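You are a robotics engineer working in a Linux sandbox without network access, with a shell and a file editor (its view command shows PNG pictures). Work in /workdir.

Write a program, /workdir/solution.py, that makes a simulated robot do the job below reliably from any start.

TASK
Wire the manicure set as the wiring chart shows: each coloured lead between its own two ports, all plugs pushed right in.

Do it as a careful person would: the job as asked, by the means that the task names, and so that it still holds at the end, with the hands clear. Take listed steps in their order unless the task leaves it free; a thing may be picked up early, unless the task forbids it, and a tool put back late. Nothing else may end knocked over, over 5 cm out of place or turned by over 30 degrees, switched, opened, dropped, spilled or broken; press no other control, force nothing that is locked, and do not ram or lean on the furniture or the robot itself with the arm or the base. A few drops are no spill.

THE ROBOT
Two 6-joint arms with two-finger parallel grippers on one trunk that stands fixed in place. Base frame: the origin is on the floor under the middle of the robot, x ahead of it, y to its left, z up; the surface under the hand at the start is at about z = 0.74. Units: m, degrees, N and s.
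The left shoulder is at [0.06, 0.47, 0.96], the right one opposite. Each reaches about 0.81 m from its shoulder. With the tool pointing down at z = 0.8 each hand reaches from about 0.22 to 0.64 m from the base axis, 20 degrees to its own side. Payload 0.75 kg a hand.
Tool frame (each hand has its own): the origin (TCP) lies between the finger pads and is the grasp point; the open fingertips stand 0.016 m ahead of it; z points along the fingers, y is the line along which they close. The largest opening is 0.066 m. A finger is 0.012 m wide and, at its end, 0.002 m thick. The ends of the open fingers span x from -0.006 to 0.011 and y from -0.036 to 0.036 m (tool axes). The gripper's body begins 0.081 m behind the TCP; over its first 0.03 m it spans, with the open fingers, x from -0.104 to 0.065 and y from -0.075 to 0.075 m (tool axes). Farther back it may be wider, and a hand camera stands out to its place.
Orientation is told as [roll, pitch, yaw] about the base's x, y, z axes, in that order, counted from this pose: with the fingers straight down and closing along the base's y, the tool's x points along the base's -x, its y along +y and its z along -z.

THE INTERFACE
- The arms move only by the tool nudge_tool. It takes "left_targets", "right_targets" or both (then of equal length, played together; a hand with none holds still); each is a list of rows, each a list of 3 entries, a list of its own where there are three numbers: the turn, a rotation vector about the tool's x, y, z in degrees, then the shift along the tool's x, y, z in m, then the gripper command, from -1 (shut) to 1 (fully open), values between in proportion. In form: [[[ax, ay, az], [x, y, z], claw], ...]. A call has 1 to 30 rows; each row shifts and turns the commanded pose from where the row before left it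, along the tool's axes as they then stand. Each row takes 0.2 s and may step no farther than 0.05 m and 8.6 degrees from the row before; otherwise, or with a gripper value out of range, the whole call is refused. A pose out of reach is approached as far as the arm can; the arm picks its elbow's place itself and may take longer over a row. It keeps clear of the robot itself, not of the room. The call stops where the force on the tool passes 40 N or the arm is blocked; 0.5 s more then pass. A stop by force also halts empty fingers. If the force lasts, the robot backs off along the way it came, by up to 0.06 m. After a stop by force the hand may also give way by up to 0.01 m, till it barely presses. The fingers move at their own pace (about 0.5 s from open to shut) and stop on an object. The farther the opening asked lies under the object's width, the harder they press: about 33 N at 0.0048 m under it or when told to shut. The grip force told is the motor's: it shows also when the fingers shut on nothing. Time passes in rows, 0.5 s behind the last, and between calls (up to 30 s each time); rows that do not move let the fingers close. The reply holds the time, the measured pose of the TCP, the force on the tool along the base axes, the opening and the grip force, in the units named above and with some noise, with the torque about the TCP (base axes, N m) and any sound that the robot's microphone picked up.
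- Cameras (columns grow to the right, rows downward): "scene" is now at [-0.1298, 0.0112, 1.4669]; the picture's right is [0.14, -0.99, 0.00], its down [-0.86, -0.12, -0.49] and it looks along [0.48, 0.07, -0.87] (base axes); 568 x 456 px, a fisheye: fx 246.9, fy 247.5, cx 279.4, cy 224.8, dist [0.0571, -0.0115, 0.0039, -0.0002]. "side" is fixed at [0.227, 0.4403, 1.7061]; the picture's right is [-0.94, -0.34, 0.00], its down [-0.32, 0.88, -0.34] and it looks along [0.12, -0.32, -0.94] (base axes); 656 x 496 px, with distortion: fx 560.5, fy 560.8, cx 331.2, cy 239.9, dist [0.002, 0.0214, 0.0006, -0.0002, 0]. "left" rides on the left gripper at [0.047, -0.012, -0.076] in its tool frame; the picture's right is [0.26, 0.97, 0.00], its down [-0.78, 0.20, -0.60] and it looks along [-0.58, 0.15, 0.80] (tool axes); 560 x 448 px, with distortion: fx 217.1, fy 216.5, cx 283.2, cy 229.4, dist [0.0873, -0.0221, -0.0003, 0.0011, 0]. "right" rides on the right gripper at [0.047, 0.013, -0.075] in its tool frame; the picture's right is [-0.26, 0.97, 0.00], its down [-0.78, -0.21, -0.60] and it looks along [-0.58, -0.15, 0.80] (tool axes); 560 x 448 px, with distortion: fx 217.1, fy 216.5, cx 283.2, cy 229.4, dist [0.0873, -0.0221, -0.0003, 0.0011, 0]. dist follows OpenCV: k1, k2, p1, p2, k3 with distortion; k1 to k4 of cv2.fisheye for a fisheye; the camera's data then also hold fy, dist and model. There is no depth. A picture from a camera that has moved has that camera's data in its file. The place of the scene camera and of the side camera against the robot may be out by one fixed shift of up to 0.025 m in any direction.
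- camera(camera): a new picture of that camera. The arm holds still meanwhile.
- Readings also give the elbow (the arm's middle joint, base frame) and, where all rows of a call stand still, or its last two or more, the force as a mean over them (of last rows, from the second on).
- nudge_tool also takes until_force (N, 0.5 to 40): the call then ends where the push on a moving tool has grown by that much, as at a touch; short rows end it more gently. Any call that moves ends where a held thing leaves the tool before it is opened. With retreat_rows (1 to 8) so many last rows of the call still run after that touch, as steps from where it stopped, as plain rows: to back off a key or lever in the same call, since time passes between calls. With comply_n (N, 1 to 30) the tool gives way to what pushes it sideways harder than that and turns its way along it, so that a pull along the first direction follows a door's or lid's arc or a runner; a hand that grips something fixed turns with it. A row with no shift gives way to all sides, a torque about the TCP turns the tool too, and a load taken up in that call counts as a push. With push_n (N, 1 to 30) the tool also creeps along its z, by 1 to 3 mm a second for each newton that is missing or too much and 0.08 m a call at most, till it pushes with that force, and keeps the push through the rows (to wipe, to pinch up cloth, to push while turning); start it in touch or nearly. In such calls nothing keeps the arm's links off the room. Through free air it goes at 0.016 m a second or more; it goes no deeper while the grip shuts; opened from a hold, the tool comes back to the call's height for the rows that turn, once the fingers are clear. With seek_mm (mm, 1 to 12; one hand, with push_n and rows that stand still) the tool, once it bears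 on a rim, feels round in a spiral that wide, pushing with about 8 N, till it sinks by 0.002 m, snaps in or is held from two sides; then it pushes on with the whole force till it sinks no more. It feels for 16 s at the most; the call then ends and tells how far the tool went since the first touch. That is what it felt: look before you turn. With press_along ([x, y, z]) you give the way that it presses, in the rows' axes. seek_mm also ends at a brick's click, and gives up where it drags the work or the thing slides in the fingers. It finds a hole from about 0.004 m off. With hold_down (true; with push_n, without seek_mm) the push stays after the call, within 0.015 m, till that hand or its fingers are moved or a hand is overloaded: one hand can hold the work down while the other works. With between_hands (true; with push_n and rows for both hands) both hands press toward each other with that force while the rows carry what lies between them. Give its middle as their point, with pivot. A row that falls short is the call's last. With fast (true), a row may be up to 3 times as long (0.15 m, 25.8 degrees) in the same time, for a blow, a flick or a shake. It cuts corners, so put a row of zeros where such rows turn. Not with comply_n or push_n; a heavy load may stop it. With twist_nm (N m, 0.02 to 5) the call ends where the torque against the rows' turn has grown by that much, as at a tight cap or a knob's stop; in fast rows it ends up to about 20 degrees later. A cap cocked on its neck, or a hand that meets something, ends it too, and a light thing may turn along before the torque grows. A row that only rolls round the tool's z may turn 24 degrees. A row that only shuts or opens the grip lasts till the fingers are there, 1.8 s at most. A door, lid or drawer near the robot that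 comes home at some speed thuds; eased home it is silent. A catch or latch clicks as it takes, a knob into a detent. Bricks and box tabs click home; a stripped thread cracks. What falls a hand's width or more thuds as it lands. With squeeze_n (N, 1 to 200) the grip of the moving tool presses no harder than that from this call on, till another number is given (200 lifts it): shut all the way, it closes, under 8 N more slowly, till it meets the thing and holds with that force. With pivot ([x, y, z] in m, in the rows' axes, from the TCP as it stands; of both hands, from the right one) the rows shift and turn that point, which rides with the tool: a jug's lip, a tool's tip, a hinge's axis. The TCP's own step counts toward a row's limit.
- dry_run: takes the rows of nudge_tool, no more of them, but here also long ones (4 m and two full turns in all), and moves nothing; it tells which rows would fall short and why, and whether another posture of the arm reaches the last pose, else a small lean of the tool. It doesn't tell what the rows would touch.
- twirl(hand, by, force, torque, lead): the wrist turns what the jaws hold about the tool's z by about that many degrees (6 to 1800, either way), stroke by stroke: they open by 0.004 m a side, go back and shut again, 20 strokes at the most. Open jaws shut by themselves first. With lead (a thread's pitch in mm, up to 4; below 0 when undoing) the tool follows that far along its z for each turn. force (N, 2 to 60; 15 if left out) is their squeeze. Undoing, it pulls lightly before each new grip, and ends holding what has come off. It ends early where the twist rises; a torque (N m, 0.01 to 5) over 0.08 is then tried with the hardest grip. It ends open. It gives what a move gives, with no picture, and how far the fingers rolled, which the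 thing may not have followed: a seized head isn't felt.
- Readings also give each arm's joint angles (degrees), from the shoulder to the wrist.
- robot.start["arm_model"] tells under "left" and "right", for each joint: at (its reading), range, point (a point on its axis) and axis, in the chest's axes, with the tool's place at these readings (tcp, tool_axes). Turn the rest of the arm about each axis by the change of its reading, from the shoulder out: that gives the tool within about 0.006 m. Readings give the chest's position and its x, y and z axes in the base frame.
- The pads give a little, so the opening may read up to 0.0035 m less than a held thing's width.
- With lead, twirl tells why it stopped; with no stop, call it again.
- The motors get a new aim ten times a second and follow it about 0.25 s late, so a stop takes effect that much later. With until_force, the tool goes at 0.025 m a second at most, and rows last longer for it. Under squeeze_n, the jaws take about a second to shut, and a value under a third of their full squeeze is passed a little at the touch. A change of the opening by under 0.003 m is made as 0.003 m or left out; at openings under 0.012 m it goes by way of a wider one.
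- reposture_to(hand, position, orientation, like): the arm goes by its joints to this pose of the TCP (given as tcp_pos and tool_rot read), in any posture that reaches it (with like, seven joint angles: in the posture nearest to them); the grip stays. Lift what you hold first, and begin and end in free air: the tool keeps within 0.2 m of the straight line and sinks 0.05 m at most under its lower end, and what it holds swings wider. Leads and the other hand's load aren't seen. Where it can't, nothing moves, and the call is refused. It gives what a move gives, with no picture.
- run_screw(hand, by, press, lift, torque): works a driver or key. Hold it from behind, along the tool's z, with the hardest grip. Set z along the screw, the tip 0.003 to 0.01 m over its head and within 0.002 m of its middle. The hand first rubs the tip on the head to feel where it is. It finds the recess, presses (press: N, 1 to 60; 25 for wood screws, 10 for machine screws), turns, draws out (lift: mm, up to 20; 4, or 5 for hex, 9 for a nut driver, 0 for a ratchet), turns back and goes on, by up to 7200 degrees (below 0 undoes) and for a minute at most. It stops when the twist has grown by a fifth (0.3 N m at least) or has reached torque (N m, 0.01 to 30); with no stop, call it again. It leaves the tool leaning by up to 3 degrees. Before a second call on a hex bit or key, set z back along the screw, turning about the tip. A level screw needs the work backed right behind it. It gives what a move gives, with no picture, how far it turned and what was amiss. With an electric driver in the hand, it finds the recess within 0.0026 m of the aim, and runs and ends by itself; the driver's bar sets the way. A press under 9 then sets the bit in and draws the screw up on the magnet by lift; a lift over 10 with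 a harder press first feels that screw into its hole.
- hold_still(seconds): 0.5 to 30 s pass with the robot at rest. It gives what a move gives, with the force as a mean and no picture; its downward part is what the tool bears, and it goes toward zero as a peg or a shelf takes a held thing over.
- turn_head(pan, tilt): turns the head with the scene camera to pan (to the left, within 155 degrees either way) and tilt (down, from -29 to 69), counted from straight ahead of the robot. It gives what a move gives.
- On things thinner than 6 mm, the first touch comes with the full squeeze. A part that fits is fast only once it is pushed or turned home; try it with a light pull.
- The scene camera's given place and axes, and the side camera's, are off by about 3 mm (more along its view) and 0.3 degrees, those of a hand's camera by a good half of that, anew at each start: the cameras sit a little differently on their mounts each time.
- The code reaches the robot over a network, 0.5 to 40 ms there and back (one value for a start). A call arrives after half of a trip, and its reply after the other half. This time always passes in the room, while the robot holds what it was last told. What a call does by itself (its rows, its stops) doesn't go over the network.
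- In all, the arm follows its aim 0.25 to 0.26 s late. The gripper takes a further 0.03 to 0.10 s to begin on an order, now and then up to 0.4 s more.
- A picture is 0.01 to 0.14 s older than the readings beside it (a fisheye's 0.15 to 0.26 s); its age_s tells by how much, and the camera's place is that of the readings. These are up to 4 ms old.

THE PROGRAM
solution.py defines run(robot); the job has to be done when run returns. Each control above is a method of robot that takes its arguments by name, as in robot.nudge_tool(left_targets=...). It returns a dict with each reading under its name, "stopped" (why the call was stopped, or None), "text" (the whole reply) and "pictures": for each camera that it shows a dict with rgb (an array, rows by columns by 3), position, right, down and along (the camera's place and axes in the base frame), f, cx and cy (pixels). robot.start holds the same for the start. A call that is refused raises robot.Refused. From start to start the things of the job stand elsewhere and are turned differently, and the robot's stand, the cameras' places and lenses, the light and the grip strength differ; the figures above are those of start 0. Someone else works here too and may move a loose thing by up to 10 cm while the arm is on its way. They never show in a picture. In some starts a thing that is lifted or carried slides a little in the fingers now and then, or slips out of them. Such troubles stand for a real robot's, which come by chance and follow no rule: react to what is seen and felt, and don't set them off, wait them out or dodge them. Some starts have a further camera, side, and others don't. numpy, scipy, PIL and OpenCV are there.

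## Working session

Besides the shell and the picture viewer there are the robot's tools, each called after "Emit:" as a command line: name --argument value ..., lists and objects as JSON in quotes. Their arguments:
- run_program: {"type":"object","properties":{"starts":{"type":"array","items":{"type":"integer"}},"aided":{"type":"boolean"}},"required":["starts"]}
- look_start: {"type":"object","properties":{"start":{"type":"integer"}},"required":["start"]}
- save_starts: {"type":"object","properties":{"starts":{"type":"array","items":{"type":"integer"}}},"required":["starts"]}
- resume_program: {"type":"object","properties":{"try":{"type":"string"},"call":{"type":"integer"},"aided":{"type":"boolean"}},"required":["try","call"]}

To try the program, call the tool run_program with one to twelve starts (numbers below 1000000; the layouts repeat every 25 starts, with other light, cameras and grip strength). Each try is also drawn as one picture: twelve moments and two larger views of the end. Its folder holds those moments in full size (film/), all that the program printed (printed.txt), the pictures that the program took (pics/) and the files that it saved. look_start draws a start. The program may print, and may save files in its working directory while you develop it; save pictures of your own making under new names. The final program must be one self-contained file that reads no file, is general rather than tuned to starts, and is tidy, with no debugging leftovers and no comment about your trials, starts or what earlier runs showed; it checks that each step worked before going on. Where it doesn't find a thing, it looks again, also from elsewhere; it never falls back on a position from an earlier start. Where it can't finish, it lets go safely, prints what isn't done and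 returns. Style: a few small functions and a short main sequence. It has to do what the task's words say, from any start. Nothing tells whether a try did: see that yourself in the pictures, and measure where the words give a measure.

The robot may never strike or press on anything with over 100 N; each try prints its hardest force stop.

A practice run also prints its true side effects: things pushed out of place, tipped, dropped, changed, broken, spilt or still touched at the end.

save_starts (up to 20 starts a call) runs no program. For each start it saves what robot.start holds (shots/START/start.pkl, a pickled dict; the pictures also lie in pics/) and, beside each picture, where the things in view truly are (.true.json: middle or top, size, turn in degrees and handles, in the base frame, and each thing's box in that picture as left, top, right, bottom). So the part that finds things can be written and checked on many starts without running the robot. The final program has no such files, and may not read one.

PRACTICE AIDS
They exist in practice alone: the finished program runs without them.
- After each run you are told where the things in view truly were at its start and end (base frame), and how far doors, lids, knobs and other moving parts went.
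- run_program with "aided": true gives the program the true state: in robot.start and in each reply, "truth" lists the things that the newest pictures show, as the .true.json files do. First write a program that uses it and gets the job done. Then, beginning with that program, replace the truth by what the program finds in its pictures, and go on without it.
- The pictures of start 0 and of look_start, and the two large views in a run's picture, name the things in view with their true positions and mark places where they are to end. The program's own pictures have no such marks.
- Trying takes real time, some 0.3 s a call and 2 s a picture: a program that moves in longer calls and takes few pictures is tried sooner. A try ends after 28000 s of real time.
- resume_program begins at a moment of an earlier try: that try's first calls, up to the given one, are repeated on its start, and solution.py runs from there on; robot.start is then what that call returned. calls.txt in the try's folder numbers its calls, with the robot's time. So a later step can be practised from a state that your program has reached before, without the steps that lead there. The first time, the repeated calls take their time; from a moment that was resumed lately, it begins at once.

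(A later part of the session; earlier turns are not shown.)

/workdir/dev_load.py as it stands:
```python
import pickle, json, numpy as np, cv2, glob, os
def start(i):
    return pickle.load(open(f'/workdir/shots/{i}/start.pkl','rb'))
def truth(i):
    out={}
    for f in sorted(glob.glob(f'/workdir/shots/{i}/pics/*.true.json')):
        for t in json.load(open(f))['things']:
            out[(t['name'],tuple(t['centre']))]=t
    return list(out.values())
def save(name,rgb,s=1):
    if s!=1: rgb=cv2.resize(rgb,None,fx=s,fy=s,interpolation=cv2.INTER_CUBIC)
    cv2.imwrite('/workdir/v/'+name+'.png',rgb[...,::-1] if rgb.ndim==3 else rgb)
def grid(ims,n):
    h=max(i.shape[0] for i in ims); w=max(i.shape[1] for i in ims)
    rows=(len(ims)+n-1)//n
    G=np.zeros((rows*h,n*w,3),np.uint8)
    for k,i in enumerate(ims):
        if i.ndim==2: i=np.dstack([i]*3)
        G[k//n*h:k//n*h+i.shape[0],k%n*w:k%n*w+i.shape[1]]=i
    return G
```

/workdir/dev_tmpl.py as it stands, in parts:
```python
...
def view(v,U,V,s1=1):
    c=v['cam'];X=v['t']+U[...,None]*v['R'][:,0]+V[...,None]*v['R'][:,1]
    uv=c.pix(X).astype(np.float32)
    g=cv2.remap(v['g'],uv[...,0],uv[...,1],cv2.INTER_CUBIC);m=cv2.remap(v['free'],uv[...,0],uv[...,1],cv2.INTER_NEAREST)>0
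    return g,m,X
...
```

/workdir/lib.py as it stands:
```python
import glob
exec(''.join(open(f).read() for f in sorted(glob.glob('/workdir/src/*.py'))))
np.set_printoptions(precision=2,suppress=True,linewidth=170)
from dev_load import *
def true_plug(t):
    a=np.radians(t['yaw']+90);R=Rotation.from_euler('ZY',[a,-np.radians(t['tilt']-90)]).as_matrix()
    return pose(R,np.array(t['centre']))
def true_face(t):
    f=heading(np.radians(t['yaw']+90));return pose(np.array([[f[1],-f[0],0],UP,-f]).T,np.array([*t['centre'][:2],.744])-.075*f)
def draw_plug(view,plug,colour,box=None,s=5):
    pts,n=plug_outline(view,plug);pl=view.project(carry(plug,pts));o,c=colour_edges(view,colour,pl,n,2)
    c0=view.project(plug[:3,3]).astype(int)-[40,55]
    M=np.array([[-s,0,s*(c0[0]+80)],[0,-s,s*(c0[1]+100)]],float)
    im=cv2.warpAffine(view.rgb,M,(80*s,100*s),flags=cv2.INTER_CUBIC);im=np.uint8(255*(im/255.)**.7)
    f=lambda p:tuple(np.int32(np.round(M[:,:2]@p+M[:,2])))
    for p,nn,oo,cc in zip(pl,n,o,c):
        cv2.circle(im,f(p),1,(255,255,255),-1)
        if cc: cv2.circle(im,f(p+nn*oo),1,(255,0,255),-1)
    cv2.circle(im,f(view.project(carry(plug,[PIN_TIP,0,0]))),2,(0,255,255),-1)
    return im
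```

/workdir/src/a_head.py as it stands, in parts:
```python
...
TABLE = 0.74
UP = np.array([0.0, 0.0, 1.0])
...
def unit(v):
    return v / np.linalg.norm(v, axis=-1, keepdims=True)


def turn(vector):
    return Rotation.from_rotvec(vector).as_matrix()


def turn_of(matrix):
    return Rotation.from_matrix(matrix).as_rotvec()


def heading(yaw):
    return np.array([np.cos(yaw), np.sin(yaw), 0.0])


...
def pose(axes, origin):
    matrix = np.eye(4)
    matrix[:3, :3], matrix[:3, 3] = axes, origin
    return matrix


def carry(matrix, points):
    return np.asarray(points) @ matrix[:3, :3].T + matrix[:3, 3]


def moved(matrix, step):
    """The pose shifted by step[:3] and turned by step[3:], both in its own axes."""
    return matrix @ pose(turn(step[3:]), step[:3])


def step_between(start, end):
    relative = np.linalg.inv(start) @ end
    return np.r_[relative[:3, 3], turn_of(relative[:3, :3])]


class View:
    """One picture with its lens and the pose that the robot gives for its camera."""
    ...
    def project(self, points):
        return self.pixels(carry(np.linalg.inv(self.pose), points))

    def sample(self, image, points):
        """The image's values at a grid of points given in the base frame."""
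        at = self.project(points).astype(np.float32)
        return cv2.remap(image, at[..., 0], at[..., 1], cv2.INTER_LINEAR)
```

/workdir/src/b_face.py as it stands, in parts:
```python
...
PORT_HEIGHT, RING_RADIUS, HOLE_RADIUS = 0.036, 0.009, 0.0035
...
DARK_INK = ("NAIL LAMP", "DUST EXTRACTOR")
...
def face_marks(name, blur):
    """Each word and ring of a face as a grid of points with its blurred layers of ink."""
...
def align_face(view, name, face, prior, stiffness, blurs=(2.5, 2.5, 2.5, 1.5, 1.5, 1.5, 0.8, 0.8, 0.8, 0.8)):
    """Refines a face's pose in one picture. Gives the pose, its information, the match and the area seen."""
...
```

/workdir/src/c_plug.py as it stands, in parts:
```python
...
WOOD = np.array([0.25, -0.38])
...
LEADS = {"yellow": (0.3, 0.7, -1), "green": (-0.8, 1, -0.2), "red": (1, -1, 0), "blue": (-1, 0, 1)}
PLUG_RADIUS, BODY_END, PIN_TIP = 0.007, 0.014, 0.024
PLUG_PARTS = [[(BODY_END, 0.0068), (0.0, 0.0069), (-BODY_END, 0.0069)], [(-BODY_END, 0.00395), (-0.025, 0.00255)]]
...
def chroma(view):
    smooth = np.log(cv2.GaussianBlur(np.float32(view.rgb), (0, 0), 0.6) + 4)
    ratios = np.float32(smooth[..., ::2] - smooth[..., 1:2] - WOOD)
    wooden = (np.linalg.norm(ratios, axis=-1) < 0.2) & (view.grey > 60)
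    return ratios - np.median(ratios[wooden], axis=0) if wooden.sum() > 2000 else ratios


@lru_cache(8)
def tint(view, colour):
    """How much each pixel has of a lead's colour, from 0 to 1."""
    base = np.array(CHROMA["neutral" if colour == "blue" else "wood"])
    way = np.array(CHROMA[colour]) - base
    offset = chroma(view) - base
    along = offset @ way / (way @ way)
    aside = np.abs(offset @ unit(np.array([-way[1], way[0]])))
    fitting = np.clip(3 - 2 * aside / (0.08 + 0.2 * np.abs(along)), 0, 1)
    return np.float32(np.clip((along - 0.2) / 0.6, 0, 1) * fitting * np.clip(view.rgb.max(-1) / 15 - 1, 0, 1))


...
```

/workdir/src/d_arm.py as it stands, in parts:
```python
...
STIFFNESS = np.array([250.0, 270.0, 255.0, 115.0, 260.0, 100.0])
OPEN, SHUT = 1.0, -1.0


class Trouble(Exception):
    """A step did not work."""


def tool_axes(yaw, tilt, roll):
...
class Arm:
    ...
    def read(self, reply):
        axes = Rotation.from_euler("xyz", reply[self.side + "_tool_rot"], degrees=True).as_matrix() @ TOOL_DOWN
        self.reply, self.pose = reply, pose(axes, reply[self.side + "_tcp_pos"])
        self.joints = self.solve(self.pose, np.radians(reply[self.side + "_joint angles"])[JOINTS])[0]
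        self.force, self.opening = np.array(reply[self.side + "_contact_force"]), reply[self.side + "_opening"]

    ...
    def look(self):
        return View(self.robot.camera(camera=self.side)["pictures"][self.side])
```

```bash
cd /workdir; cat >> src/b_face.py <<'E'


def detail(image, seen):
    """The strokes in a picture of 1 mm cells, without its shading."""
    fine, coarse = (cv2.GaussianBlur(image * seen, (0, 0), s) / (cv2.GaussianBlur(seen, (0, 0), s) + 1e-6) for s in (0.9, 3))
    return np.float32((fine - coarse) * seen)


@lru_cache(None)
def face_template(name):
    ink, support = np.zeros((2, 70, 201), np.float32)
    for points, layers in face_marks(name, 0.8):
        columns, rows = (np.round(points[..., :2] * 1e3).astype(int) + [100, 0]).T
        ink[rows, columns] = (layers[0] + sum(layers[1:]) * (0.0 if name in DARK_INK else 0.8)).T
        support[rows, columns] = 1
    return detail(ink, support), support


def face_guesses(view, name, guess, reach, twist):
    """The best places for a face round a guess, by correlation at several depths and slants."""
    ink, support = face_template(name)
    margin, found = round(reach * 1e3), []
    u, v = np.meshgrid(np.arange(-100 - margin, 101 + margin), np.arange(-margin, 70 + margin))
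    grid, eye = np.stack([u, v, 0 * u], -1) / 1e3, carry(np.linalg.inv(guess), view.pose[:3, 3])
    pivot = pose(np.eye(3), [np.clip(eye[0], -0.06, 0.06), PORT_HEIGHT, 0])
    slants = np.arange(-twist, twist + 0.01, 0.05)
    for depth, yaw, roll in product(np.linspace(-reach, reach, 2 * round(reach / 0.01) + 1) * 0.8, slants, slants):
        plane = moved(guess @ pivot, np.r_[depth * unit(eye - pivot[:3, 3]), 0, yaw, roll]) @ np.linalg.inv(pivot)
        at = view.project(carry(plane, grid[::5, ::5])).astype(np.float32)
        at = cv2.remap(at, np.float32(u - u[0, 0]) / 5, np.float32(v - v[0, 0]) / 5, cv2.INTER_LINEAR, borderValue=(-999, -999))
        seen = cv2.remap(view.free, at, None, cv2.INTER_NEAREST).astype(np.float32)
        strokes = detail(np.log(cv2.remap(view.grey, at, None, cv2.INTER_LINEAR) + 10), seen)
        strokes /= np.sqrt(cv2.GaussianBlur(strokes ** 2, (0, 0), 4) + 0.03 ** 2)
        agreement, own, other = (cv2.matchTemplate(a, b, cv2.TM_CCORR)
                                 for a, b in ((strokes, ink), (seen, ink ** 2), (strokes ** 2, support)))
        score = agreement / np.sqrt((own + 2) * (other + 50)) * np.maximum(own, 0) ** 0.15
        _, best, _, (column, row) = cv2.minMaxLoc(score)
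        found.append((best, moved(plane, np.r_[column - margin, row - margin, 0, 0, 0, 0] / 1e3)))
    return [face for _, face in sorted(found, key=lambda item: -item[0])]


def find_face(view, name, guess, reach, twist=0.05):
    """A face's pose in one picture and its match, from a guess that may be out by reach."""
    stiffness = np.diag(1 / np.array([reach, reach, reach, 0.05, twist + 0.02, twist + 0.02]) ** 2)
    best = guess, 0.0, 0.0
    for start in face_guesses(view, name, guess, reach, twist)[:3]:
        face, _, match, area = align_face(view, name, start, guess, stiffness, (1.5, 1.5, 1.5, 0.8, 0.8, 0.8))
        best = max(best, (face, match, area), key=lambda fit: fit[1])
        if match > 0.8:
            break
    return best
E
cat > t6.py <<'E'
from lib import *
import time
V=pickle.load(open('views5.pkl','rb'));rng=np.random.default_rng(0)
for name,vs in V.items():
    res=[];t0=time.time()
    for d in vs[::2]:
        v=View(d['p']);v.free=np.uint8(d['free']);F=d['F']
        G=moved(F,np.r_[rng.uniform(-.02,.02,3),0,rng.uniform(-.07,.07),0])
        f,m,a=find_face(v,name.upper(),G,.03,.05)
        res.append((np.linalg.norm(step_between(F,f)[:3])*1e3,m,d['match'],a*1e4))
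    print(name,(time.time()-t0)/len(res));print(np.array(res).T)
E
python t6.py
```

```text
nail lamp 0.3728780746459961
[[ 0.16  0.06  0.11  0.11  0.18  0.07  0.04  0.09  0.31  0.14  0.1   0.05  0.08]
 [ 0.9   0.94  0.9   0.96  0.93  0.95  0.93  0.95  0.89  0.93  0.93  0.92  0.95]
 [ 0.89  0.94  0.9   0.96  0.93  0.95  0.93  0.95  0.88  0.92  0.93  0.92  0.95]
 [ 8.07 17.78 13.23 23.54 13.34 22.71 18.44 19.25  9.68  9.58 18.89 21.93 23.54]]
dust extractor 0.3883527625690807
[[ 0.03  0.04  0.05  0.06  0.07  0.06  0.06  0.07  0.05  0.06  0.06]
 [ 0.85  0.93  0.9   0.9   0.86  0.94  0.87  0.93  0.93  0.87  0.91]
 [ 0.85  0.93  0.9   0.9   0.86  0.94  0.87  0.93  0.93  0.87  0.91]
 [12.01 17.23 28.83 23.1  12.63 29.08 27.03 24.11 27.79 23.   25.18]]
power hub 0.40347591761885016
[[ 0.04  0.01  0.04  0.02  0.02  0.06  0.05  0.05  0.05  0.05  0.03  0.    0.05  0.02  0.02  0.01  0.04  0.03  0.04  0.07  0.06  0.02  0.01  0.02  0.05  0.01  0.06
   0.05  0.04]
 [ 0.94  0.95  0.95  0.94  0.95  0.95  0.95  0.95  0.96  0.96  0.94  0.96  0.94  0.95  0.94  0.95  0.95  0.95  0.95  0.97  0.96  0.94  0.95  0.94  0.94  0.95  0.96
   0.94  0.96]
 [ 0.94  0.95  0.95  0.94  0.95  0.95  0.95  0.95  0.96  0.96  0.94  0.96  0.95  0.95  0.94  0.95  0.95  0.95  0.95  0.97  0.96  0.94  0.95  0.94  0.94  0.95  0.96
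   0.94  0.96]
 [18.12 24.42 37.58 31.51 44.64 39.5  29.83 39.06 28.85 39.46 38.57 49.17 28.2  36.69 36.55 39.85 46.75 38.12 38.37 22.14 37.6  39.46 20.93 36.77 34.2  40.79 38.25
  32.45 44.37]]
drill control 0.39366745948791504
[[ 0.06  0.05  0.04  0.04  0.04  0.07  0.04  0.03  0.03  0.06  0.03  0.03  0.03]
 [ 0.93  0.95  0.94  0.94  0.94  0.96  0.94  0.93  0.94  0.95  0.95  0.92  0.93]
 [ 0.94  0.95  0.94  0.94  0.94  0.96  0.94  0.93  0.94  0.95  0.95  0.92  0.93]
 [22.11 24.32 38.62 22.59 38.04 21.83 36.62 32.3  26.41 24.52 39.38 35.35 24.88]]
handpiece dock 0.3582756085829301
[[ 0.19  0.18  0.23  0.11  0.21  0.18  0.19  0.18  0.23  0.17  0.24]
 [ 0.86  0.94  0.87  0.92  0.95  0.9   0.93  0.89  0.95  0.92  0.93]
 [ 0.87  0.94  0.87  0.92  0.95  0.9   0.93  0.9   0.95  0.92  0.93]
 [21.13 22.25 22.25 18.61 20.52 22.23 22.25 20.58 21.9  22.25 22.25]]
```

```bash
cd /workdir; python - <<'E'
s=open('src/d_arm.py').read()
s=s.replace('''OPEN, SHUT = 1.0, -1.0
''','''OPEN, SHUT = 1.0, -1.0
# Where the right hand's fingers stand in its picture, round a plug and wide open. The left hand's is the mirror image.
FINGERS = {0.0126: [[(381, 448), (291, 186), (293, 172), (420, 190), (495, 193), (560, 240), (900, 448)],
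                    [(268, 448), (274, 243), (266, 183), (160, 257), (20, 305), (0, 380), (0, 448)]],
           0.066: [[(503, 448), (350, 183), (350, 153), (560, 155), (640, 155), (720, 160), (900, 448)],
                   [(185, 448), (226, 214), (213, 189), (55, 266), (-110, 305), (-130, 380), (0, 448)]]}
''')
s=s.replace('''        return View(self.robot.camera(camera=self.side)["pictures"][self.side])''','''        return self.mask(View(self.robot.camera(camera=self.side)["pictures"][self.side]))

    def mask(self, view):
        (near, narrow), (far, wide) = FINGERS.items()
        for outline in narrow + (self.opening - near) / (far - near) * np.subtract(wide, narrow):
            outline[:, 0] = view.grey.shape[1] - 1 - outline[:, 0] if self.side == "left" else outline[:, 0]
            cv2.fillPoly(view.free, [np.int32(outline)], 0)
        return view
''')
open('src/d_arm.py','w').write(s)
E
cat > t6.py <<'E'
from lib import *
ims=[]
class R: start=start(9)
for run,ks in(('011_start9',(0,3,10)),('009_start9',(12,)),('007_start7',(0,1,2,3,4))):
  L=[r for r in pickle.load(open(f'runs/{run}/log.pkl','rb')) if r['pictures']]
  for k in ks:
    r=L[k];side=[c for c in r['pictures']][0]
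    if side=='scene':continue
    A=Arm(R,side);A.read(r);v=A.mask(View(r['pictures'][side]))
    im=np.uint8(255*(v.rgb/255.)**.6);im[cv2.morphologyEx(v.free,cv2.MORPH_GRADIENT,np.ones((2,2)))>0]=(0,255,255);ims.append(im[::-1,::-1])
save('g1',grid(ims[:6],3))
E
python t6.py
```

```text
Traceback (most recent call last):
  File "/workdir/t6.py", line 5, in <module>
    L=[r for r in pickle.load(open(f'runs/{run}/log.pkl','rb')) if r['pictures']]
                                                                   ~^^^^^^^^^^^^
TypeError: list indices must be integers or slices, not str
```

View /workdir/v/g1.png

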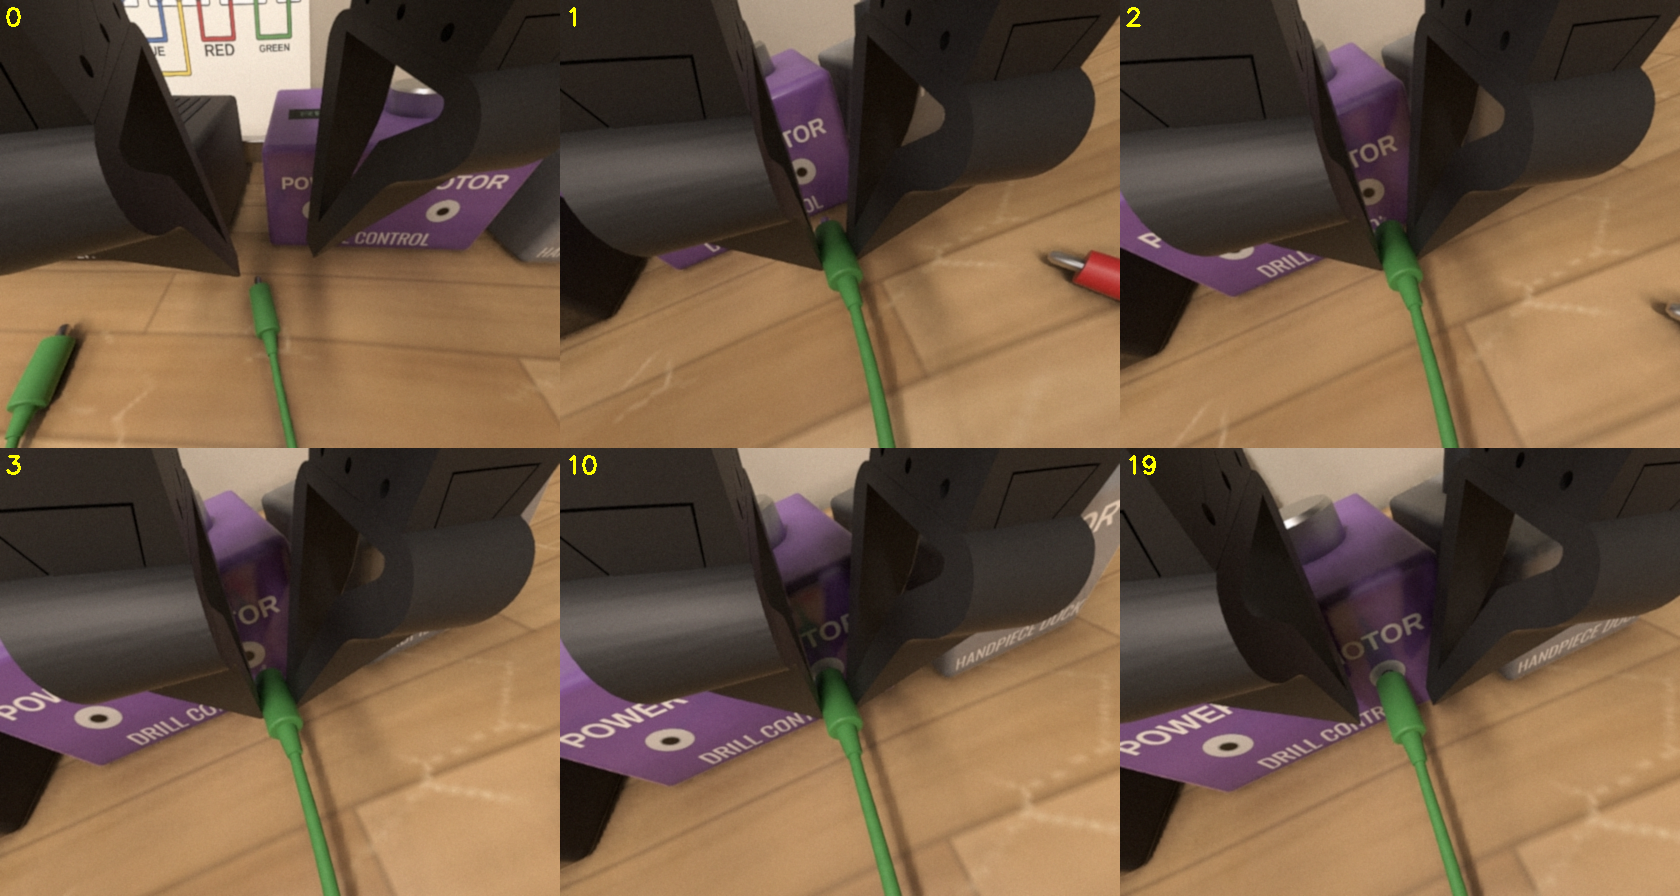

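```bash
cd /workdir; sed -i "s/,('007_start7',(0,1,2,3,4))//" t6.py; sed -i "s/^save('g1'.*/for i,side in((3,'left'),(7,'right')):\n  A=Arm(R,side);v=A.mask(View(start(i)['pictures'][side]));im=np.uint8(255*(v.rgb\/255.)**.6);im[cv2.morphologyEx(v.free,cv2.MORPH_GRADIENT,np.ones((2,2)))>0]=(0,255,255);ims.append(im[::-1,::-1])\nsave('g1',grid(ims,3),.8)/" t6.py; python t6.py
```

```text
(no output)
```

View /workdir/v/g1.png

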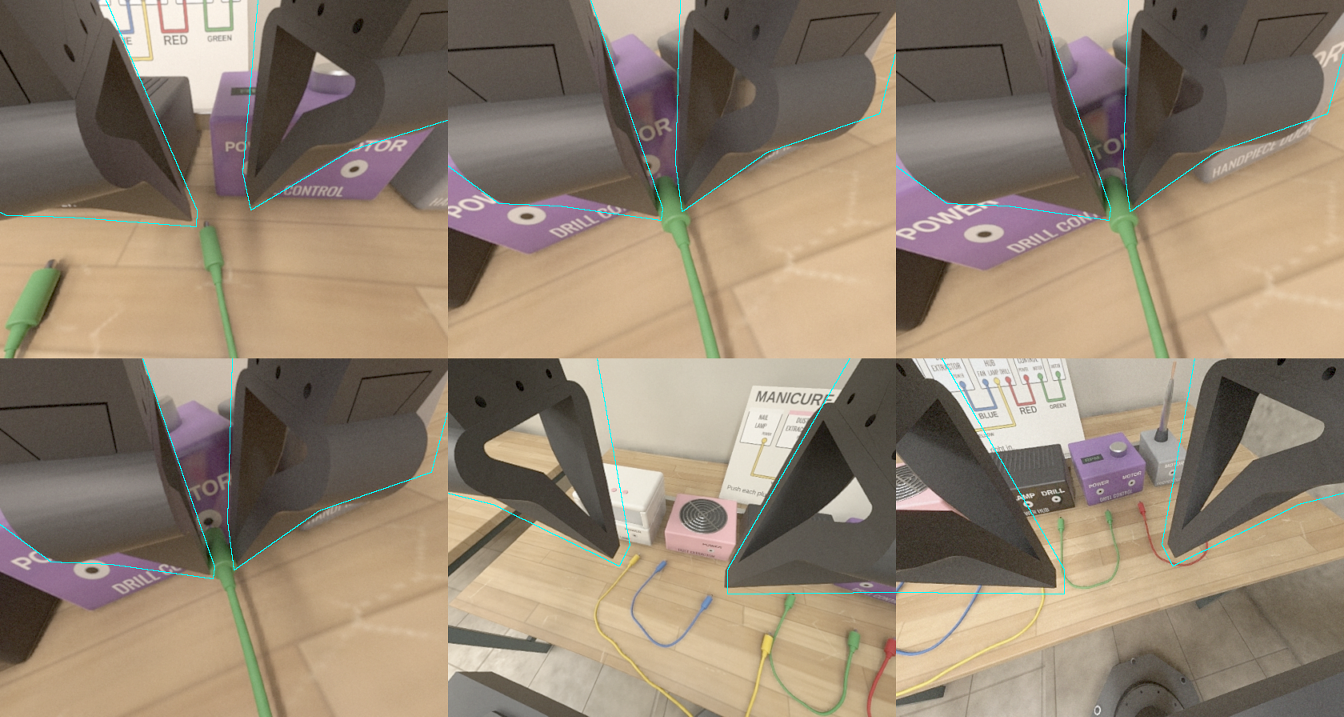

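```bash
cd /workdir; cat >> src/c_plug.py <<'E'


@lru_cache(None)
def plug_patterns():
    """For each heading, what a lying plug looks like from above: a coloured body and tail with bare sides."""
    x, y = np.mgrid[-20:21, -20:21] * MAP_CELL
    patterns = {}
    for yaw in np.radians(np.arange(-180, 180, 7.5)):
        along, across = x * np.cos(yaw) + y * np.sin(yaw), np.abs(y * np.cos(yaw) - x * np.sin(yaw))
        body = (np.abs(along) < BODY_END) & (across < 0.006)
        tail = (np.abs(along + 0.025) < 0.011) & (across < 0.0025)
        nose = (np.abs(along - 0.026) < 0.006) & (across < 0.007)
        sides = (np.abs(along + 0.005) < 0.028) & (across < 0.016) & (across > np.where(along < -0.02, 0.006, 0.01))
        parts = zip((body, tail, nose, sides), (0.85, 0.2, -0.4, -0.7))
        patterns[yaw] = cv2.GaussianBlur(np.float32(sum(weight * part / part.sum() for part, weight in parts)), (0, 0), 0.6)
    return patterns


def lying_plugs(view, colour, middle, reach):
    """Plugs of a colour on the table round a place, as (score, pose), the clearest first."""
    x, y = np.meshgrid(*[np.arange(m - r - 0.04, m + r + 0.04, MAP_CELL) for m, r in zip(middle, reach)], indexing="ij")
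    grid = np.stack([x, y, 0 * x + middle[2]], -1)
    share = view.sample(tint(view, colour) * view.free, grid)
    scores = np.array([cv2.filter2D(share, -1, pattern, borderType=cv2.BORDER_CONSTANT) for pattern in plug_patterns().values()])
    best, found = scores.max(0) * (np.abs(grid - middle)[..., :2] <= reach).all(-1), []
    while best.max() > 0.3:
        at = np.unravel_index(best.argmax(), best.shape)
        yaw = list(plug_patterns())[scores[:, at[0], at[1]].argmax()]
        found.append((best[at], pose(turn(UP * yaw), grid[at])))
        best[np.linalg.norm(grid - grid[at] + 0.008 * heading(yaw), axis=-1) < 0.03] = 0
    return found
E
sed -i 's/^PLUG_RADIUS, BODY_END, PIN_TIP = 0.007, 0.014, 0.024/&\nMAP_CELL = 0.002/' src/c_plug.py
cat > t6.py <<'E'
from lib import *
import time
class R: start=start(9)
for cam in('scene','left','right'):
  sc=[];fp=[];er=[];t0=time.time()
  for i in range(25):
    s=start(i);v=View(s['pictures'][cam]);T=truth(i)
    if cam!='scene':Arm(R,cam).mask(v)
    for c in LEADS:
        f=lying_plugs(v,c,np.array([.4,.15,.747]),(.2,.55));tp=[true_plug(t) for t in T if t['name']==c+' plug']
        for s_,p in f:
            d=[np.linalg.norm((p-q)[:2,3]) for q in tp]
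            if d and min(d)<.045:
                q=tp[np.argmin(d)];sc.append(s_);er.append(np.r_[(p-q)[:2,3]*1e3,np.degrees(turn_of(p[:3,:3]@q[:3,:3].T)[2])])
                if abs(er[-1][2])>25:print(cam,i,c,'%.2f'%s_,er[-1])
            else: fp.append(s_);print('  fp',cam,i,c,'%.2f'%s_,p[:2,3]) if s_>.4 else 0
  er=np.array(er);print(cam,len(sc),np.percentile(sc,[0,5,20,50,90]),np.sort(fp)[::-1][:10],np.percentile(er,[2,50,98],axis=0).T,(time.time()-t0)/25)
E
python t6.py
```

```text
scene 0 blue 0.47 [   8.    5. -176.]
scene 0 blue 0.37 [13.  7. 34.]
scene 1 blue 0.43 [   6.    8. -177.]
scene 1 blue 0.35 [ 9. 10. 33.]
scene 2 yellow 0.32 [-12.  -10.  175.5]
scene 6 blue 0.37 [ 14.  -3. 180.]
scene 9 blue 0.35 [ 9. 15. 28.]
  fp scene 13 yellow 0.48 [0.26 0.46]
  fp scene 13 yellow 0.47 [0.24 0.39]
  fp scene 13 yellow 0.42 [0.25 0.22]
  fp scene 13 yellow 0.41 [0.28 0.51]
scene 13 green 0.31 [ 16.   4. -26.]
scene 15 yellow 0.61 [  10.    12.  -177.5]
scene 17 yellow 0.39 [  -2.    9. -179.]
  fp scene 17 red 0.42 [ 0.26 -0.15]
  fp scene 20 yellow 0.50 [0.24 0.08]
scene 20 yellow 0.33 [-28.    4.  163.5]
scene 22 yellow 0.36 [  1.   11.  166.5]
scene 24 yellow 0.43 [-16.   6. 171.]
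  fp scene 24 yellow 0.42 [0.28 0.19]
  fp scene 24 yellow 0.41 [0.26 0.32]
  fp scene 24 yellow 0.41 [0.29 0.14]
scene 238 [0.3  0.31 0.33 0.62 0.77] [0.5  0.48 0.47 0.42 0.42 0.42 0.41 0.41 0.41 0.39] [[  0.    15.    42.  ]
 [-12.26   2.5   17.  ]
 [-22.3    0.    67.67]] 1.4865218925476074
  fp left 0 yellow 0.49 [0.29 0.16]
  fp left 0 yellow 0.46 [0.37 0.17]
  fp left 0 yellow 0.42 [0.32 0.16]
  fp left 0 yellow 0.42 [0.23 0.45]
  fp left 0 green 0.97 [ 0.39 -0.  ]
  fp left 0 green 0.48 [0.35 0.  ]
  fp left 0 green 0.41 [0.3  0.11]
  fp left 0 red 0.49 [0.32 0.04]
left 1 yellow 0.40 [-19.   14.  170.5]
left 1 yellow 0.37 [-30.  15. 178.]
left 1 yellow 0.31 [-43.  12. 178.]
  fp left 1 green 0.41 [ 0.32 -0.09]
left 1 green 0.36 [-30.  13. 169.]
left 1 green 0.32 [-30.  10. 170.]
  fp left 1 red 0.42 [ 0.33 -0.11]
left 1 red 0.41 [-11.  34. 165.]
  fp left 1 red 0.40 [ 0.45 -0.14]
left 2 yellow 0.33 [-38.   8. 168.]
  fp left 2 red 0.44 [ 0.33 -0.17]
  fp left 3 yellow 0.42 [0.26 0.16]
  fp left 3 green 0.43 [0.31 0.01]
  fp left 3 green 0.42 [ 0.37 -0.01]
left 3 green 0.40 [ -43.   -5. -173.]
  fp left 3 green 0.40 [0.28 0.04]
  fp left 3 red 0.47 [ 0.31 -0.02]
  fp left 3 red 0.43 [ 0.34 -0.04]
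  fp left 4 green 0.99 [ 0.37 -0.09]
  fp left 4 green 0.54 [ 0.32 -0.07]
  fp left 4 green 0.40 [0.28 0.06]
left 5 green 0.34 [ -32.   20. -175.]
left 6 green 0.35 [-23.  -27.  168.5]
left 6 green 0.34 [ -19.  -29. -169.]
  fp left 7 yellow 0.52 [0.39 0.16]
  fp left 7 yellow 0.51 [0.34 0.16]
  fp left 7 yellow 0.45 [0.43 0.16]
left 7 yellow 0.37 [-37.  -3. 171.]
  fp left 7 green 0.47 [0.38 0.12]
  fp left 7 green 0.42 [0.43 0.12]
  fp left 7 green 0.42 [0.36 0.11]
  fp left 8 yellow 0.65 [0.29 0.13]
  fp left 8 yellow 0.52 [0.3  0.11]
  fp left 8 yellow 0.51 [0.29 0.17]
  fp left 8 yellow 0.45 [0.33 0.09]
  fp left 8 yellow 0.42 [0.28 0.19]
  fp left 8 yellow 0.40 [0.35 0.09]
left 8 yellow 0.32 [-38.   5. 172.]
  fp left 8 red 0.44 [ 0.39 -0.11]
left 8 red 0.43 [-14.    30.   170.99]
  fp left 9 yellow 0.96 [0.32 0.46]
  fp left 9 yellow 0.44 [0.2  0.44]
  fp left 9 yellow 0.41 [0.28 0.11]
  fp left 9 yellow 0.40 [0.35 0.13]
  fp left 9 green 0.48 [ 0.39 -0.08]
left 9 green 0.33 [ -35.     4.  -160.5]
left 9 green 0.31 [ -40.    10.  -175.5]
  fp left 9 blue 0.77 [0.39 0.34]
left 10 yellow 0.35 [-27.   -6.  172.5]
  fp left 10 red 0.48 [ 0.32 -0.19]
left 11 yellow 0.34 [-35.  -7. 167.]
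  fp left 11 green 0.42 [ 0.34 -0.13]
  fp left 11 green 0.40 [ 0.32 -0.12]
left 11 green 0.39 [-42.  -10.  173.5]
  fp left 11 red 0.46 [ 0.33 -0.21]
  fp left 11 red 0.42 [ 0.37 -0.21]
left 11 red 0.36 [-41.   -6.  163.5]
  fp left 12 yellow 0.46 [0.37 0.21]
  fp left 12 yellow 0.43 [0.41 0.2 ]
  fp left 12 yellow 0.42 [0.47 0.21]
  fp left 12 yellow 0.42 [0.34 0.23]
left 12 yellow 0.33 [-35.  -19.  168.5]
  fp left 12 red 0.47 [0.46 0.05]
  fp left 12 red 0.46 [0.39 0.08]
  fp left 12 red 0.41 [0.44 0.07]
left 14 yellow 0.37 [ -38.   -6. -180.]
  fp left 14 green 0.46 [ 0.35 -0.02]
left 14 green 0.37 [-29. -13. 170.]
  fp left 15 yellow 0.51 [0.37 0.09]
left 15 yellow 0.43 [-36. -26. 175.]
left 15 green 0.53 [ -35.   -7. -178.]
  fp left 16 yellow 0.51 [0.35 0.19]
  fp left 16 yellow 0.47 [0.43 0.19]
  fp left 16 yellow 0.41 [0.28 0.42]
  fp left 16 yellow 0.40 [0.27 0.47]
  fp left 16 yellow 0.40 [0.39 0.19]
  fp left 16 green 0.99 [0.41 0.12]
  fp left 16 green 0.49 [0.37 0.12]
  fp left 17 red 0.49 [ 0.3  -0.06]
left 17 red 0.39 [-34.   10.  162.5]
  fp left 18 yellow 0.49 [0.28 0.07]
  fp left 18 yellow 0.44 [0.31 0.41]
  fp left 18 yellow 0.44 [0.25 0.09]
  fp left 18 yellow 0.43 [0.32 0.06]
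  fp left 18 yellow 0.43 [0.37 0.4 ]
  fp left 18 green 0.40 [ 0.28 -0.03]
left 18 green 0.38 [ -28.     -2.   -172.49]
left 18 green 0.35 [-42.   8. 171.]
  fp left 18 red 0.46 [ 0.3  -0.09]
  fp left 18 red 0.42 [ 0.34 -0.09]
  fp left 19 yellow 0.62 [0.23 0.09]
  fp left 19 yellow 0.59 [0.23 0.13]
  fp left 19 yellow 0.55 [ 0.27 -0.05]
left 19 yellow 0.44 [-35.    22.   164.49]
left 19 yellow 0.32 [-13.   12.  176.5]
  fp left 19 green 0.40 [ 0.3  -0.14]
left 19 green 0.32 [-39.  -1. 157.]
  fp left 19 red 0.42 [ 0.34 -0.18]
  fp left 19 red 0.42 [ 0.31 -0.16]
  fp left 20 yellow 0.94 [0.36 0.35]
  fp left 20 yellow 0.43 [0.25 0.03]
  fp left 20 green 1.02 [ 0.44 -0.15]
  fp left 20 green 0.48 [ 0.34 -0.16]
  fp left 20 green 0.46 [ 0.3  -0.15]
  fp left 20 green 0.42 [ 0.39 -0.15]
  fp left 20 green 0.42 [ 0.29 -0.13]
  fp left 20 red 1.00 [ 0.39 -0.21]
  fp left 20 red 0.54 [ 0.31 -0.18]
  fp left 20 red 0.47 [ 0.35 -0.2 ]
  fp left 21 yellow 0.44 [ 0.4  -0.04]
  fp left 22 yellow 0.53 [0.4  0.17]
  fp left 22 yellow 0.47 [0.48 0.18]
  fp left 22 yellow 0.41 [0.46 0.17]
  fp left 22 green 0.49 [0.41 0.15]
  fp left 23 yellow 0.55 [0.37 0.04]
  fp left 23 yellow 0.40 [0.35 0.38]
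left 23 green 0.72 [  10.     -3.   -163.98]
  fp left 24 yellow 0.49 [0.33 0.1 ]
  fp left 24 yellow 0.44 [0.4  0.11]
  fp left 24 green 0.52 [0.35 0.04]
left 295 [0.3  0.31 0.34 0.46 0.98] [1.02 1.   0.99 0.99 0.97 0.96 0.94 0.77 0.65 0.62] [[ -39.12    5.     33.  ]
 [ -36.36    1.     34.12]
 [-169.42   -0.5   172.06]] 1.5141139221191406
  fp right 0 yellow 0.45 [0.31 0.13]
  fp right 0 yellow 0.45 [0.36 0.13]
  fp right 1 yellow 0.42 [0.36 0.09]
  fp right 1 red 0.42 [ 0.27 -0.08]
right 1 red 0.32 [ -43.    -6.  -172.5]
right 2 green 0.36 [ -24.    -2.  -169.5]
right 2 green 0.32 [ -26.    -1.  -169.5]
  fp right 3 green 0.44 [0.34 0.12]
right 3 red 0.39 [-43.   11.  172.5]
  fp right 4 red 0.45 [ 0.23 -0.18]
  fp right 4 red 0.44 [ 0.28 -0.21]
  fp right 5 yellow 0.41 [0.34 0.06]
right 5 red 0.34 [-22.   16.  173.5]
  fp right 6 yellow 0.41 [0.35 0.04]
right 7 green 0.40 [ -20.   -16.  -168.5]
right 7 green 0.39 [-16. -10. 169.]
right 7 red 0.43 [ -11.  -18. -173.]
  fp right 8 yellow 0.48 [0.31 0.1 ]
  fp right 8 yellow 0.45 [0.4  0.11]
  fp right 8 yellow 0.41 [0.37 0.1 ]
right 8 green 0.31 [ -33.    8. -172.]
right 9 yellow 0.47 [-28.   16.  170.5]
  fp right 9 yellow 0.45 [0.35 0.13]
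  fp right 9 yellow 0.45 [0.32 0.13]
  fp right 10 green 0.44 [0.4 0.2]
  fp right 10 red 0.44 [ 0.23 -0.17]
right 11 yellow 0.32 [-41.  -15.  174.5]
right 11 green 0.34 [-36.  -10.  173.5]
  fp right 12 yellow 0.54 [0.45 0.23]
  fp right 12 yellow 0.50 [0.38 0.23]
  fp right 12 yellow 0.41 [0.36 0.24]
  fp right 12 green 0.41 [0.29 0.03]
right 12 green 0.37 [ -37.   -8. -172.]
right 12 green 0.33 [-43.    -3.   172.99]
  fp right 12 red 0.44 [0.41 0.11]
right 12 red 0.31 [-39.   21.  169.5]
right 12 blue 0.39 [-38.   4. 174.]
right 13 red 0.37 [  -2.   14. -179.]
right 13 red 0.30 [  1.   14.  173.5]
  fp right 14 yellow 0.52 [0.4  0.17]
right 14 green 0.33 [-22. -11. 170.]
right 14 red 0.31 [ -21.   -12.  -174.5]
right 14 blue 0.30 [-19.    -8.   170.48]
  fp right 15 yellow 0.46 [0.38 0.12]
right 15 green 0.31 [ -9.   34.  172.5]
right 15 green 0.30 [  -7.    29.  -170.5]
right 15 red 0.36 [-11.  19. 173.]
right 16 green 0.33 [ -34.    -9.  -170.5]
right 16 red 0.34 [-35.   -6.  178.5]
right 17 green 0.32 [  2.  -20.  165.5]
  fp right 17 red 0.57 [ 0.3  -0.07]
  fp right 17 red 0.50 [ 0.29 -0.16]
  fp right 17 red 0.49 [ 0.28 -0.11]
right 17 blue 0.34 [ -2.   0. 172.]
  fp right 18 yellow 0.54 [0.3  0.04]
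  fp right 18 yellow 0.44 [0.34 0.03]
right 18 yellow 0.41 [-24.    2.  175.5]
  fp right 18 green 0.42 [0.31 0.06]
right 18 green 0.32 [-26. -14. 171.]
right 18 red 0.31 [ -19.   22. -173.]
right 18 blue 0.31 [ -16.  -25. -166.]
right 19 green 0.35 [ -43.  -12. -172.]
  fp right 19 red 0.44 [ 0.23 -0.22]
  fp right 19 red 0.41 [ 0.23 -0.26]
right 19 red 0.36 [ -43.     8.  -167.5]
  fp right 20 red 0.44 [ 0.2 -0.2]
  fp right 20 red 0.42 [ 0.2  -0.15]
right 21 yellow 0.47 [ -34.    -3.  -178.5]
  fp right 21 yellow 0.43 [0.3  0.09]
right 21 green 0.38 [ -31.     5.  -166.5]
right 21 green 0.34 [-41.  12. 171.]
  fp right 21 red 0.41 [ 0.23 -0.22]
right 21 red 0.34 [-43.    5.  164.5]
right 21 red 0.34 [ -39.   -1. -173.]
  fp right 22 yellow 0.50 [0.44 0.2 ]
  fp right 22 yellow 0.43 [0.4 0.2]
  fp right 22 green 0.40 [0.37 0.17]
right 22 green 0.37 [-39.    4.  166.5]
  fp right 22 red 0.52 [ 0.26 -0.02]
  fp right 22 red 0.47 [ 0.25 -0.07]
  fp right 22 red 0.43 [ 0.26 -0.09]
  fp right 24 yellow 0.42 [0.33 0.07]
  fp right 24 yellow 0.41 [0.36 0.08]
  fp right 24 red 0.46 [ 0.37 -0.31]
  fp right 24 red 0.42 [ 0.32 -0.3 ]
  fp right 24 red 0.42 [ 0.3  -0.24]
right 269 [0.3  0.31 0.34 0.42 0.94] [0.57 0.54 0.54 0.52 0.52 0.5  0.5  0.5  0.49 0.48] [[ -42.28    3.     38.  ]
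 [ -27.64   -3.     29.64]
 [-172.82    0.5   173.5 ]] 1.558760299682617
```

```bash
cd /workdir; cat > t7.py <<'E'
from lib import *
ims=[]
for i in (0,13,15,20,24,17):
    v=View(start(i)['pictures']['scene'])
    y,x=np.meshgrid(np.arange(.62,-.32,-.002),np.arange(.56,.2,-.002));g=np.dstack([x,y,0*x+.747])
    a=v.sample(v.rgb,g);b=sum(v.sample(tint(v,c),g)[...,None]*np.array(k) for c,k in zip(LEADS,((255,255,0),(0,255,0),(255,0,0),(80,80,255))))
    ims.append(np.vstack([a,np.uint8(np.clip(b,0,255))]))
save('g1',grid(ims,3),1.15)
E
python t7.py
```

```text
(no output)
```

View /workdir/v/g1.png

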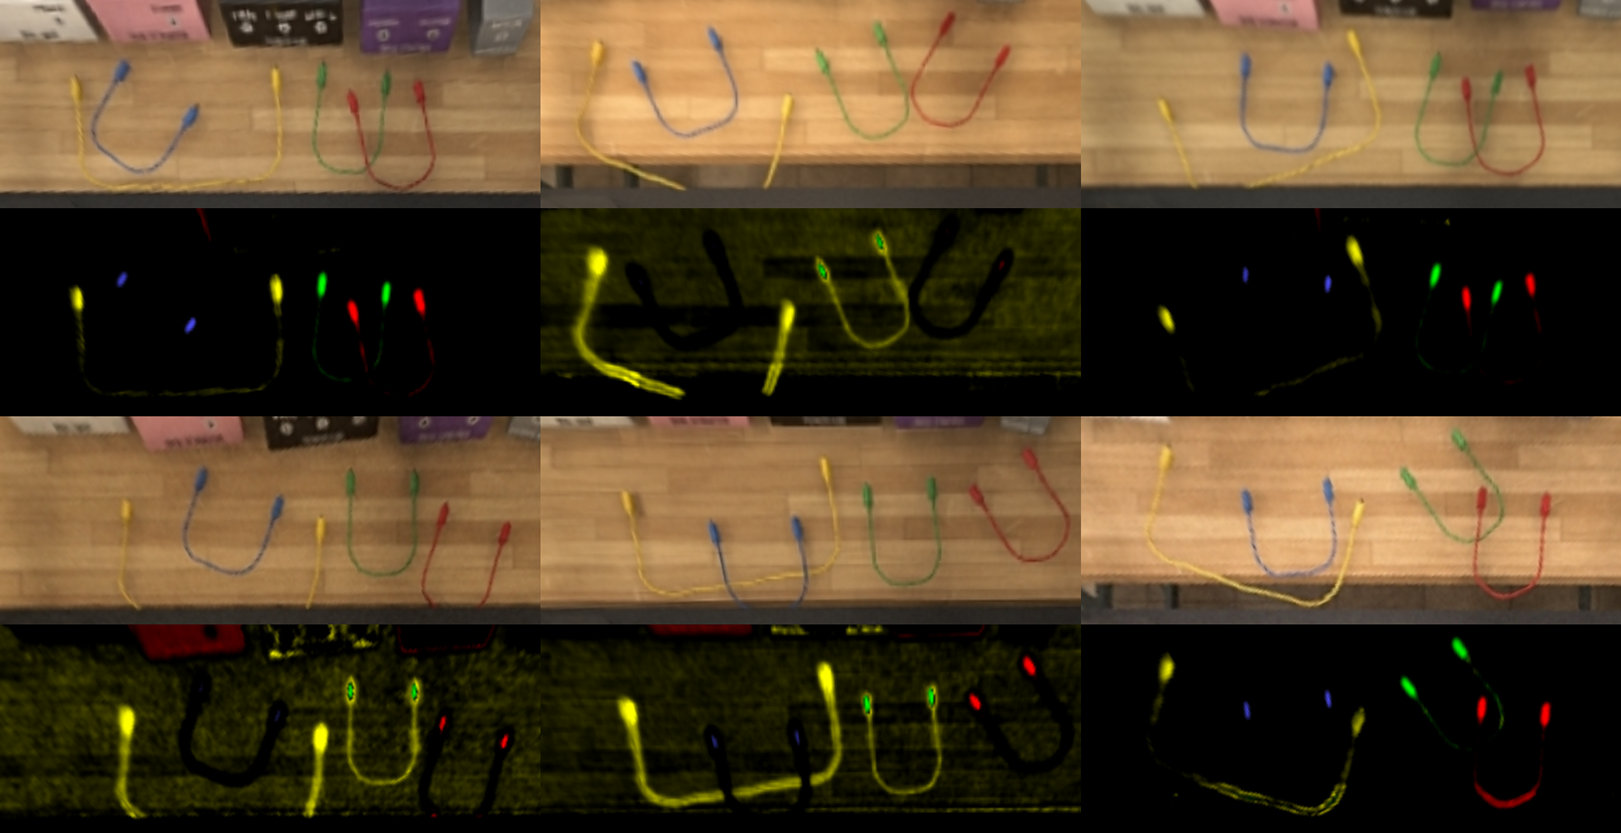

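```bash
cd /workdir; python - <<'E'
s=open('src/c_plug.py').read()
s=s.replace('''    ratios = np.float32(smooth[..., ::2] - smooth[..., 1:2] - WOOD)
    wooden = (np.linalg.norm(ratios, axis=-1) < 0.2) & (view.grey > 60)
    return ratios - np.median(ratios[wooden], axis=0) if wooden.sum() > 2000 else ratios
''','''    ratios = np.float32(smooth[..., ::2] - smooth[..., 1:2] - WOOD)
    x, y = np.mgrid[0.3:0.52:0.004, -0.35:0.65:0.004]
    table = view.sample(np.dstack([ratios, view.grey * view.free]), np.dstack([x, y, 0 * x + TABLE])).reshape(-1, 3)
    wood = table[(np.linalg.norm(table[:, :2], axis=1) < 0.45) & (table[:, 2] > 60), :2]
    return ratios - np.median(wood, axis=0) if len(wood) > 100 else ratios
''')
s=s.replace('''"neutral" if colour == "blue" else "wood"''','''"neutral" if colour == "blue" and not view.fisheye else "wood"''')
s=s.replace('''        body = (np.abs(along) < BODY_END) & (across < 0.006)
''','''        body = (np.abs(along) < BODY_END) & (np.abs(across - 0.004) < 0.0022)
''')
open('src/c_plug.py','w').write(s)
E
cat > t6.py <<'E'
from lib import *
import time
class R: start=start(9)
for cam in sys.argv[1:] if (sys:=__import__('sys')) else 0:
  sc=[];fp=[];er=[];t0=time.time();bad=[]
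  for i in range(25):
    s=start(i);v=View(s['pictures'][cam]);T=truth(i)
    if cam!='scene':Arm(R,cam).mask(v)
    for c in LEADS:
        f=lying_plugs(v,c,np.array([.4,.15,.747]),(.2,.55));tp=[true_plug(t) for t in T if t['name']==c+' plug']
        for q in tp:
            m=[k for k,(s_,p) in enumerate(f) if np.linalg.norm((p-q)[:2,3])<(.05 if cam=='scene' else .08)]
            if not m:
                if cam=='scene':bad.append((i,c,'miss'))
                continue
            s_,p=f.pop(m[0]);sc.append(s_);er.append(np.r_[(p-q)[:2,3]*1e3,np.degrees(turn_of(p[:3,:3]@q[:3,:3].T)[2])])
            if abs(er[-1][2])>25 and s_>.5 or cam=='scene' and (abs(er[-1][2])>25 or s_<.45):bad.append((i,c,round(float(s_),2),int(er[-1][2])))
        fp+=[(round(float(s_),2),i,c) for s_,p in f]
  er=np.array(er);print(cam,len(sc),np.percentile(sc,[0,5,20,50,90]),sorted(fp)[::-1][:8],np.percentile(er,[2,50,98],axis=0).T,(time.time()-t0)/25,bad)
E
python t6.py scene right left; python t7.py
```

```text
scene 199 [0.34 0.54 0.61 0.66 0.72] [(0.39, 17, 'red'), (0.35, 17, 'red'), (0.34, 0, 'red'), (0.33, 16, 'red'), (0.32, 24, 'green'), (0.32, 23, 'blue'), (0.32, 20, 'red'), (0.32, 17, 'red')] [[ 3.96 15.   28.  ]
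 [-8.04  4.   17.  ]
 [-7.02  1.    8.02]] 1.593045597076416 [(7, 'yellow', 0.65, 178), (7, 'green', 'miss'), (13, 'yellow', 0.44, 6), (15, 'yellow', 0.56, -177), (17, 'yellow', 0.34, -179)]
right 135 [0.31 0.37 0.78 0.87 0.93] [(0.49, 17, 'red'), (0.47, 18, 'yellow'), (0.46, 12, 'yellow'), (0.45, 9, 'yellow'), (0.44, 4, 'red'), (0.43, 8, 'yellow'), (0.43, 8, 'yellow'), (0.43, 4, 'red')] [[-50.2   -5.    32.32]
 [-27.32  -5.    24.32]
 [ -7.32   0.5   12.  ]] 1.581619758605957 [(14, 'blue', 0.57, -157)]
left 158 [0.32 0.53 0.7  0.85 0.98] [(0.52, 19, 'yellow'), (0.52, 8, 'yellow'), (0.51, 4, 'green'), (0.5, 19, 'yellow'), (0.49, 19, 'yellow'), (0.49, 15, 'green'), (0.48, 24, 'green'), (0.47, 23, 'yellow')] [[-36.02  -2.    22.86]
 [-43.72   1.    45.44]
 [-27.73   0.     8.93]] 1.5482137775421143 [(23, 'green', 0.71, -163)]
```

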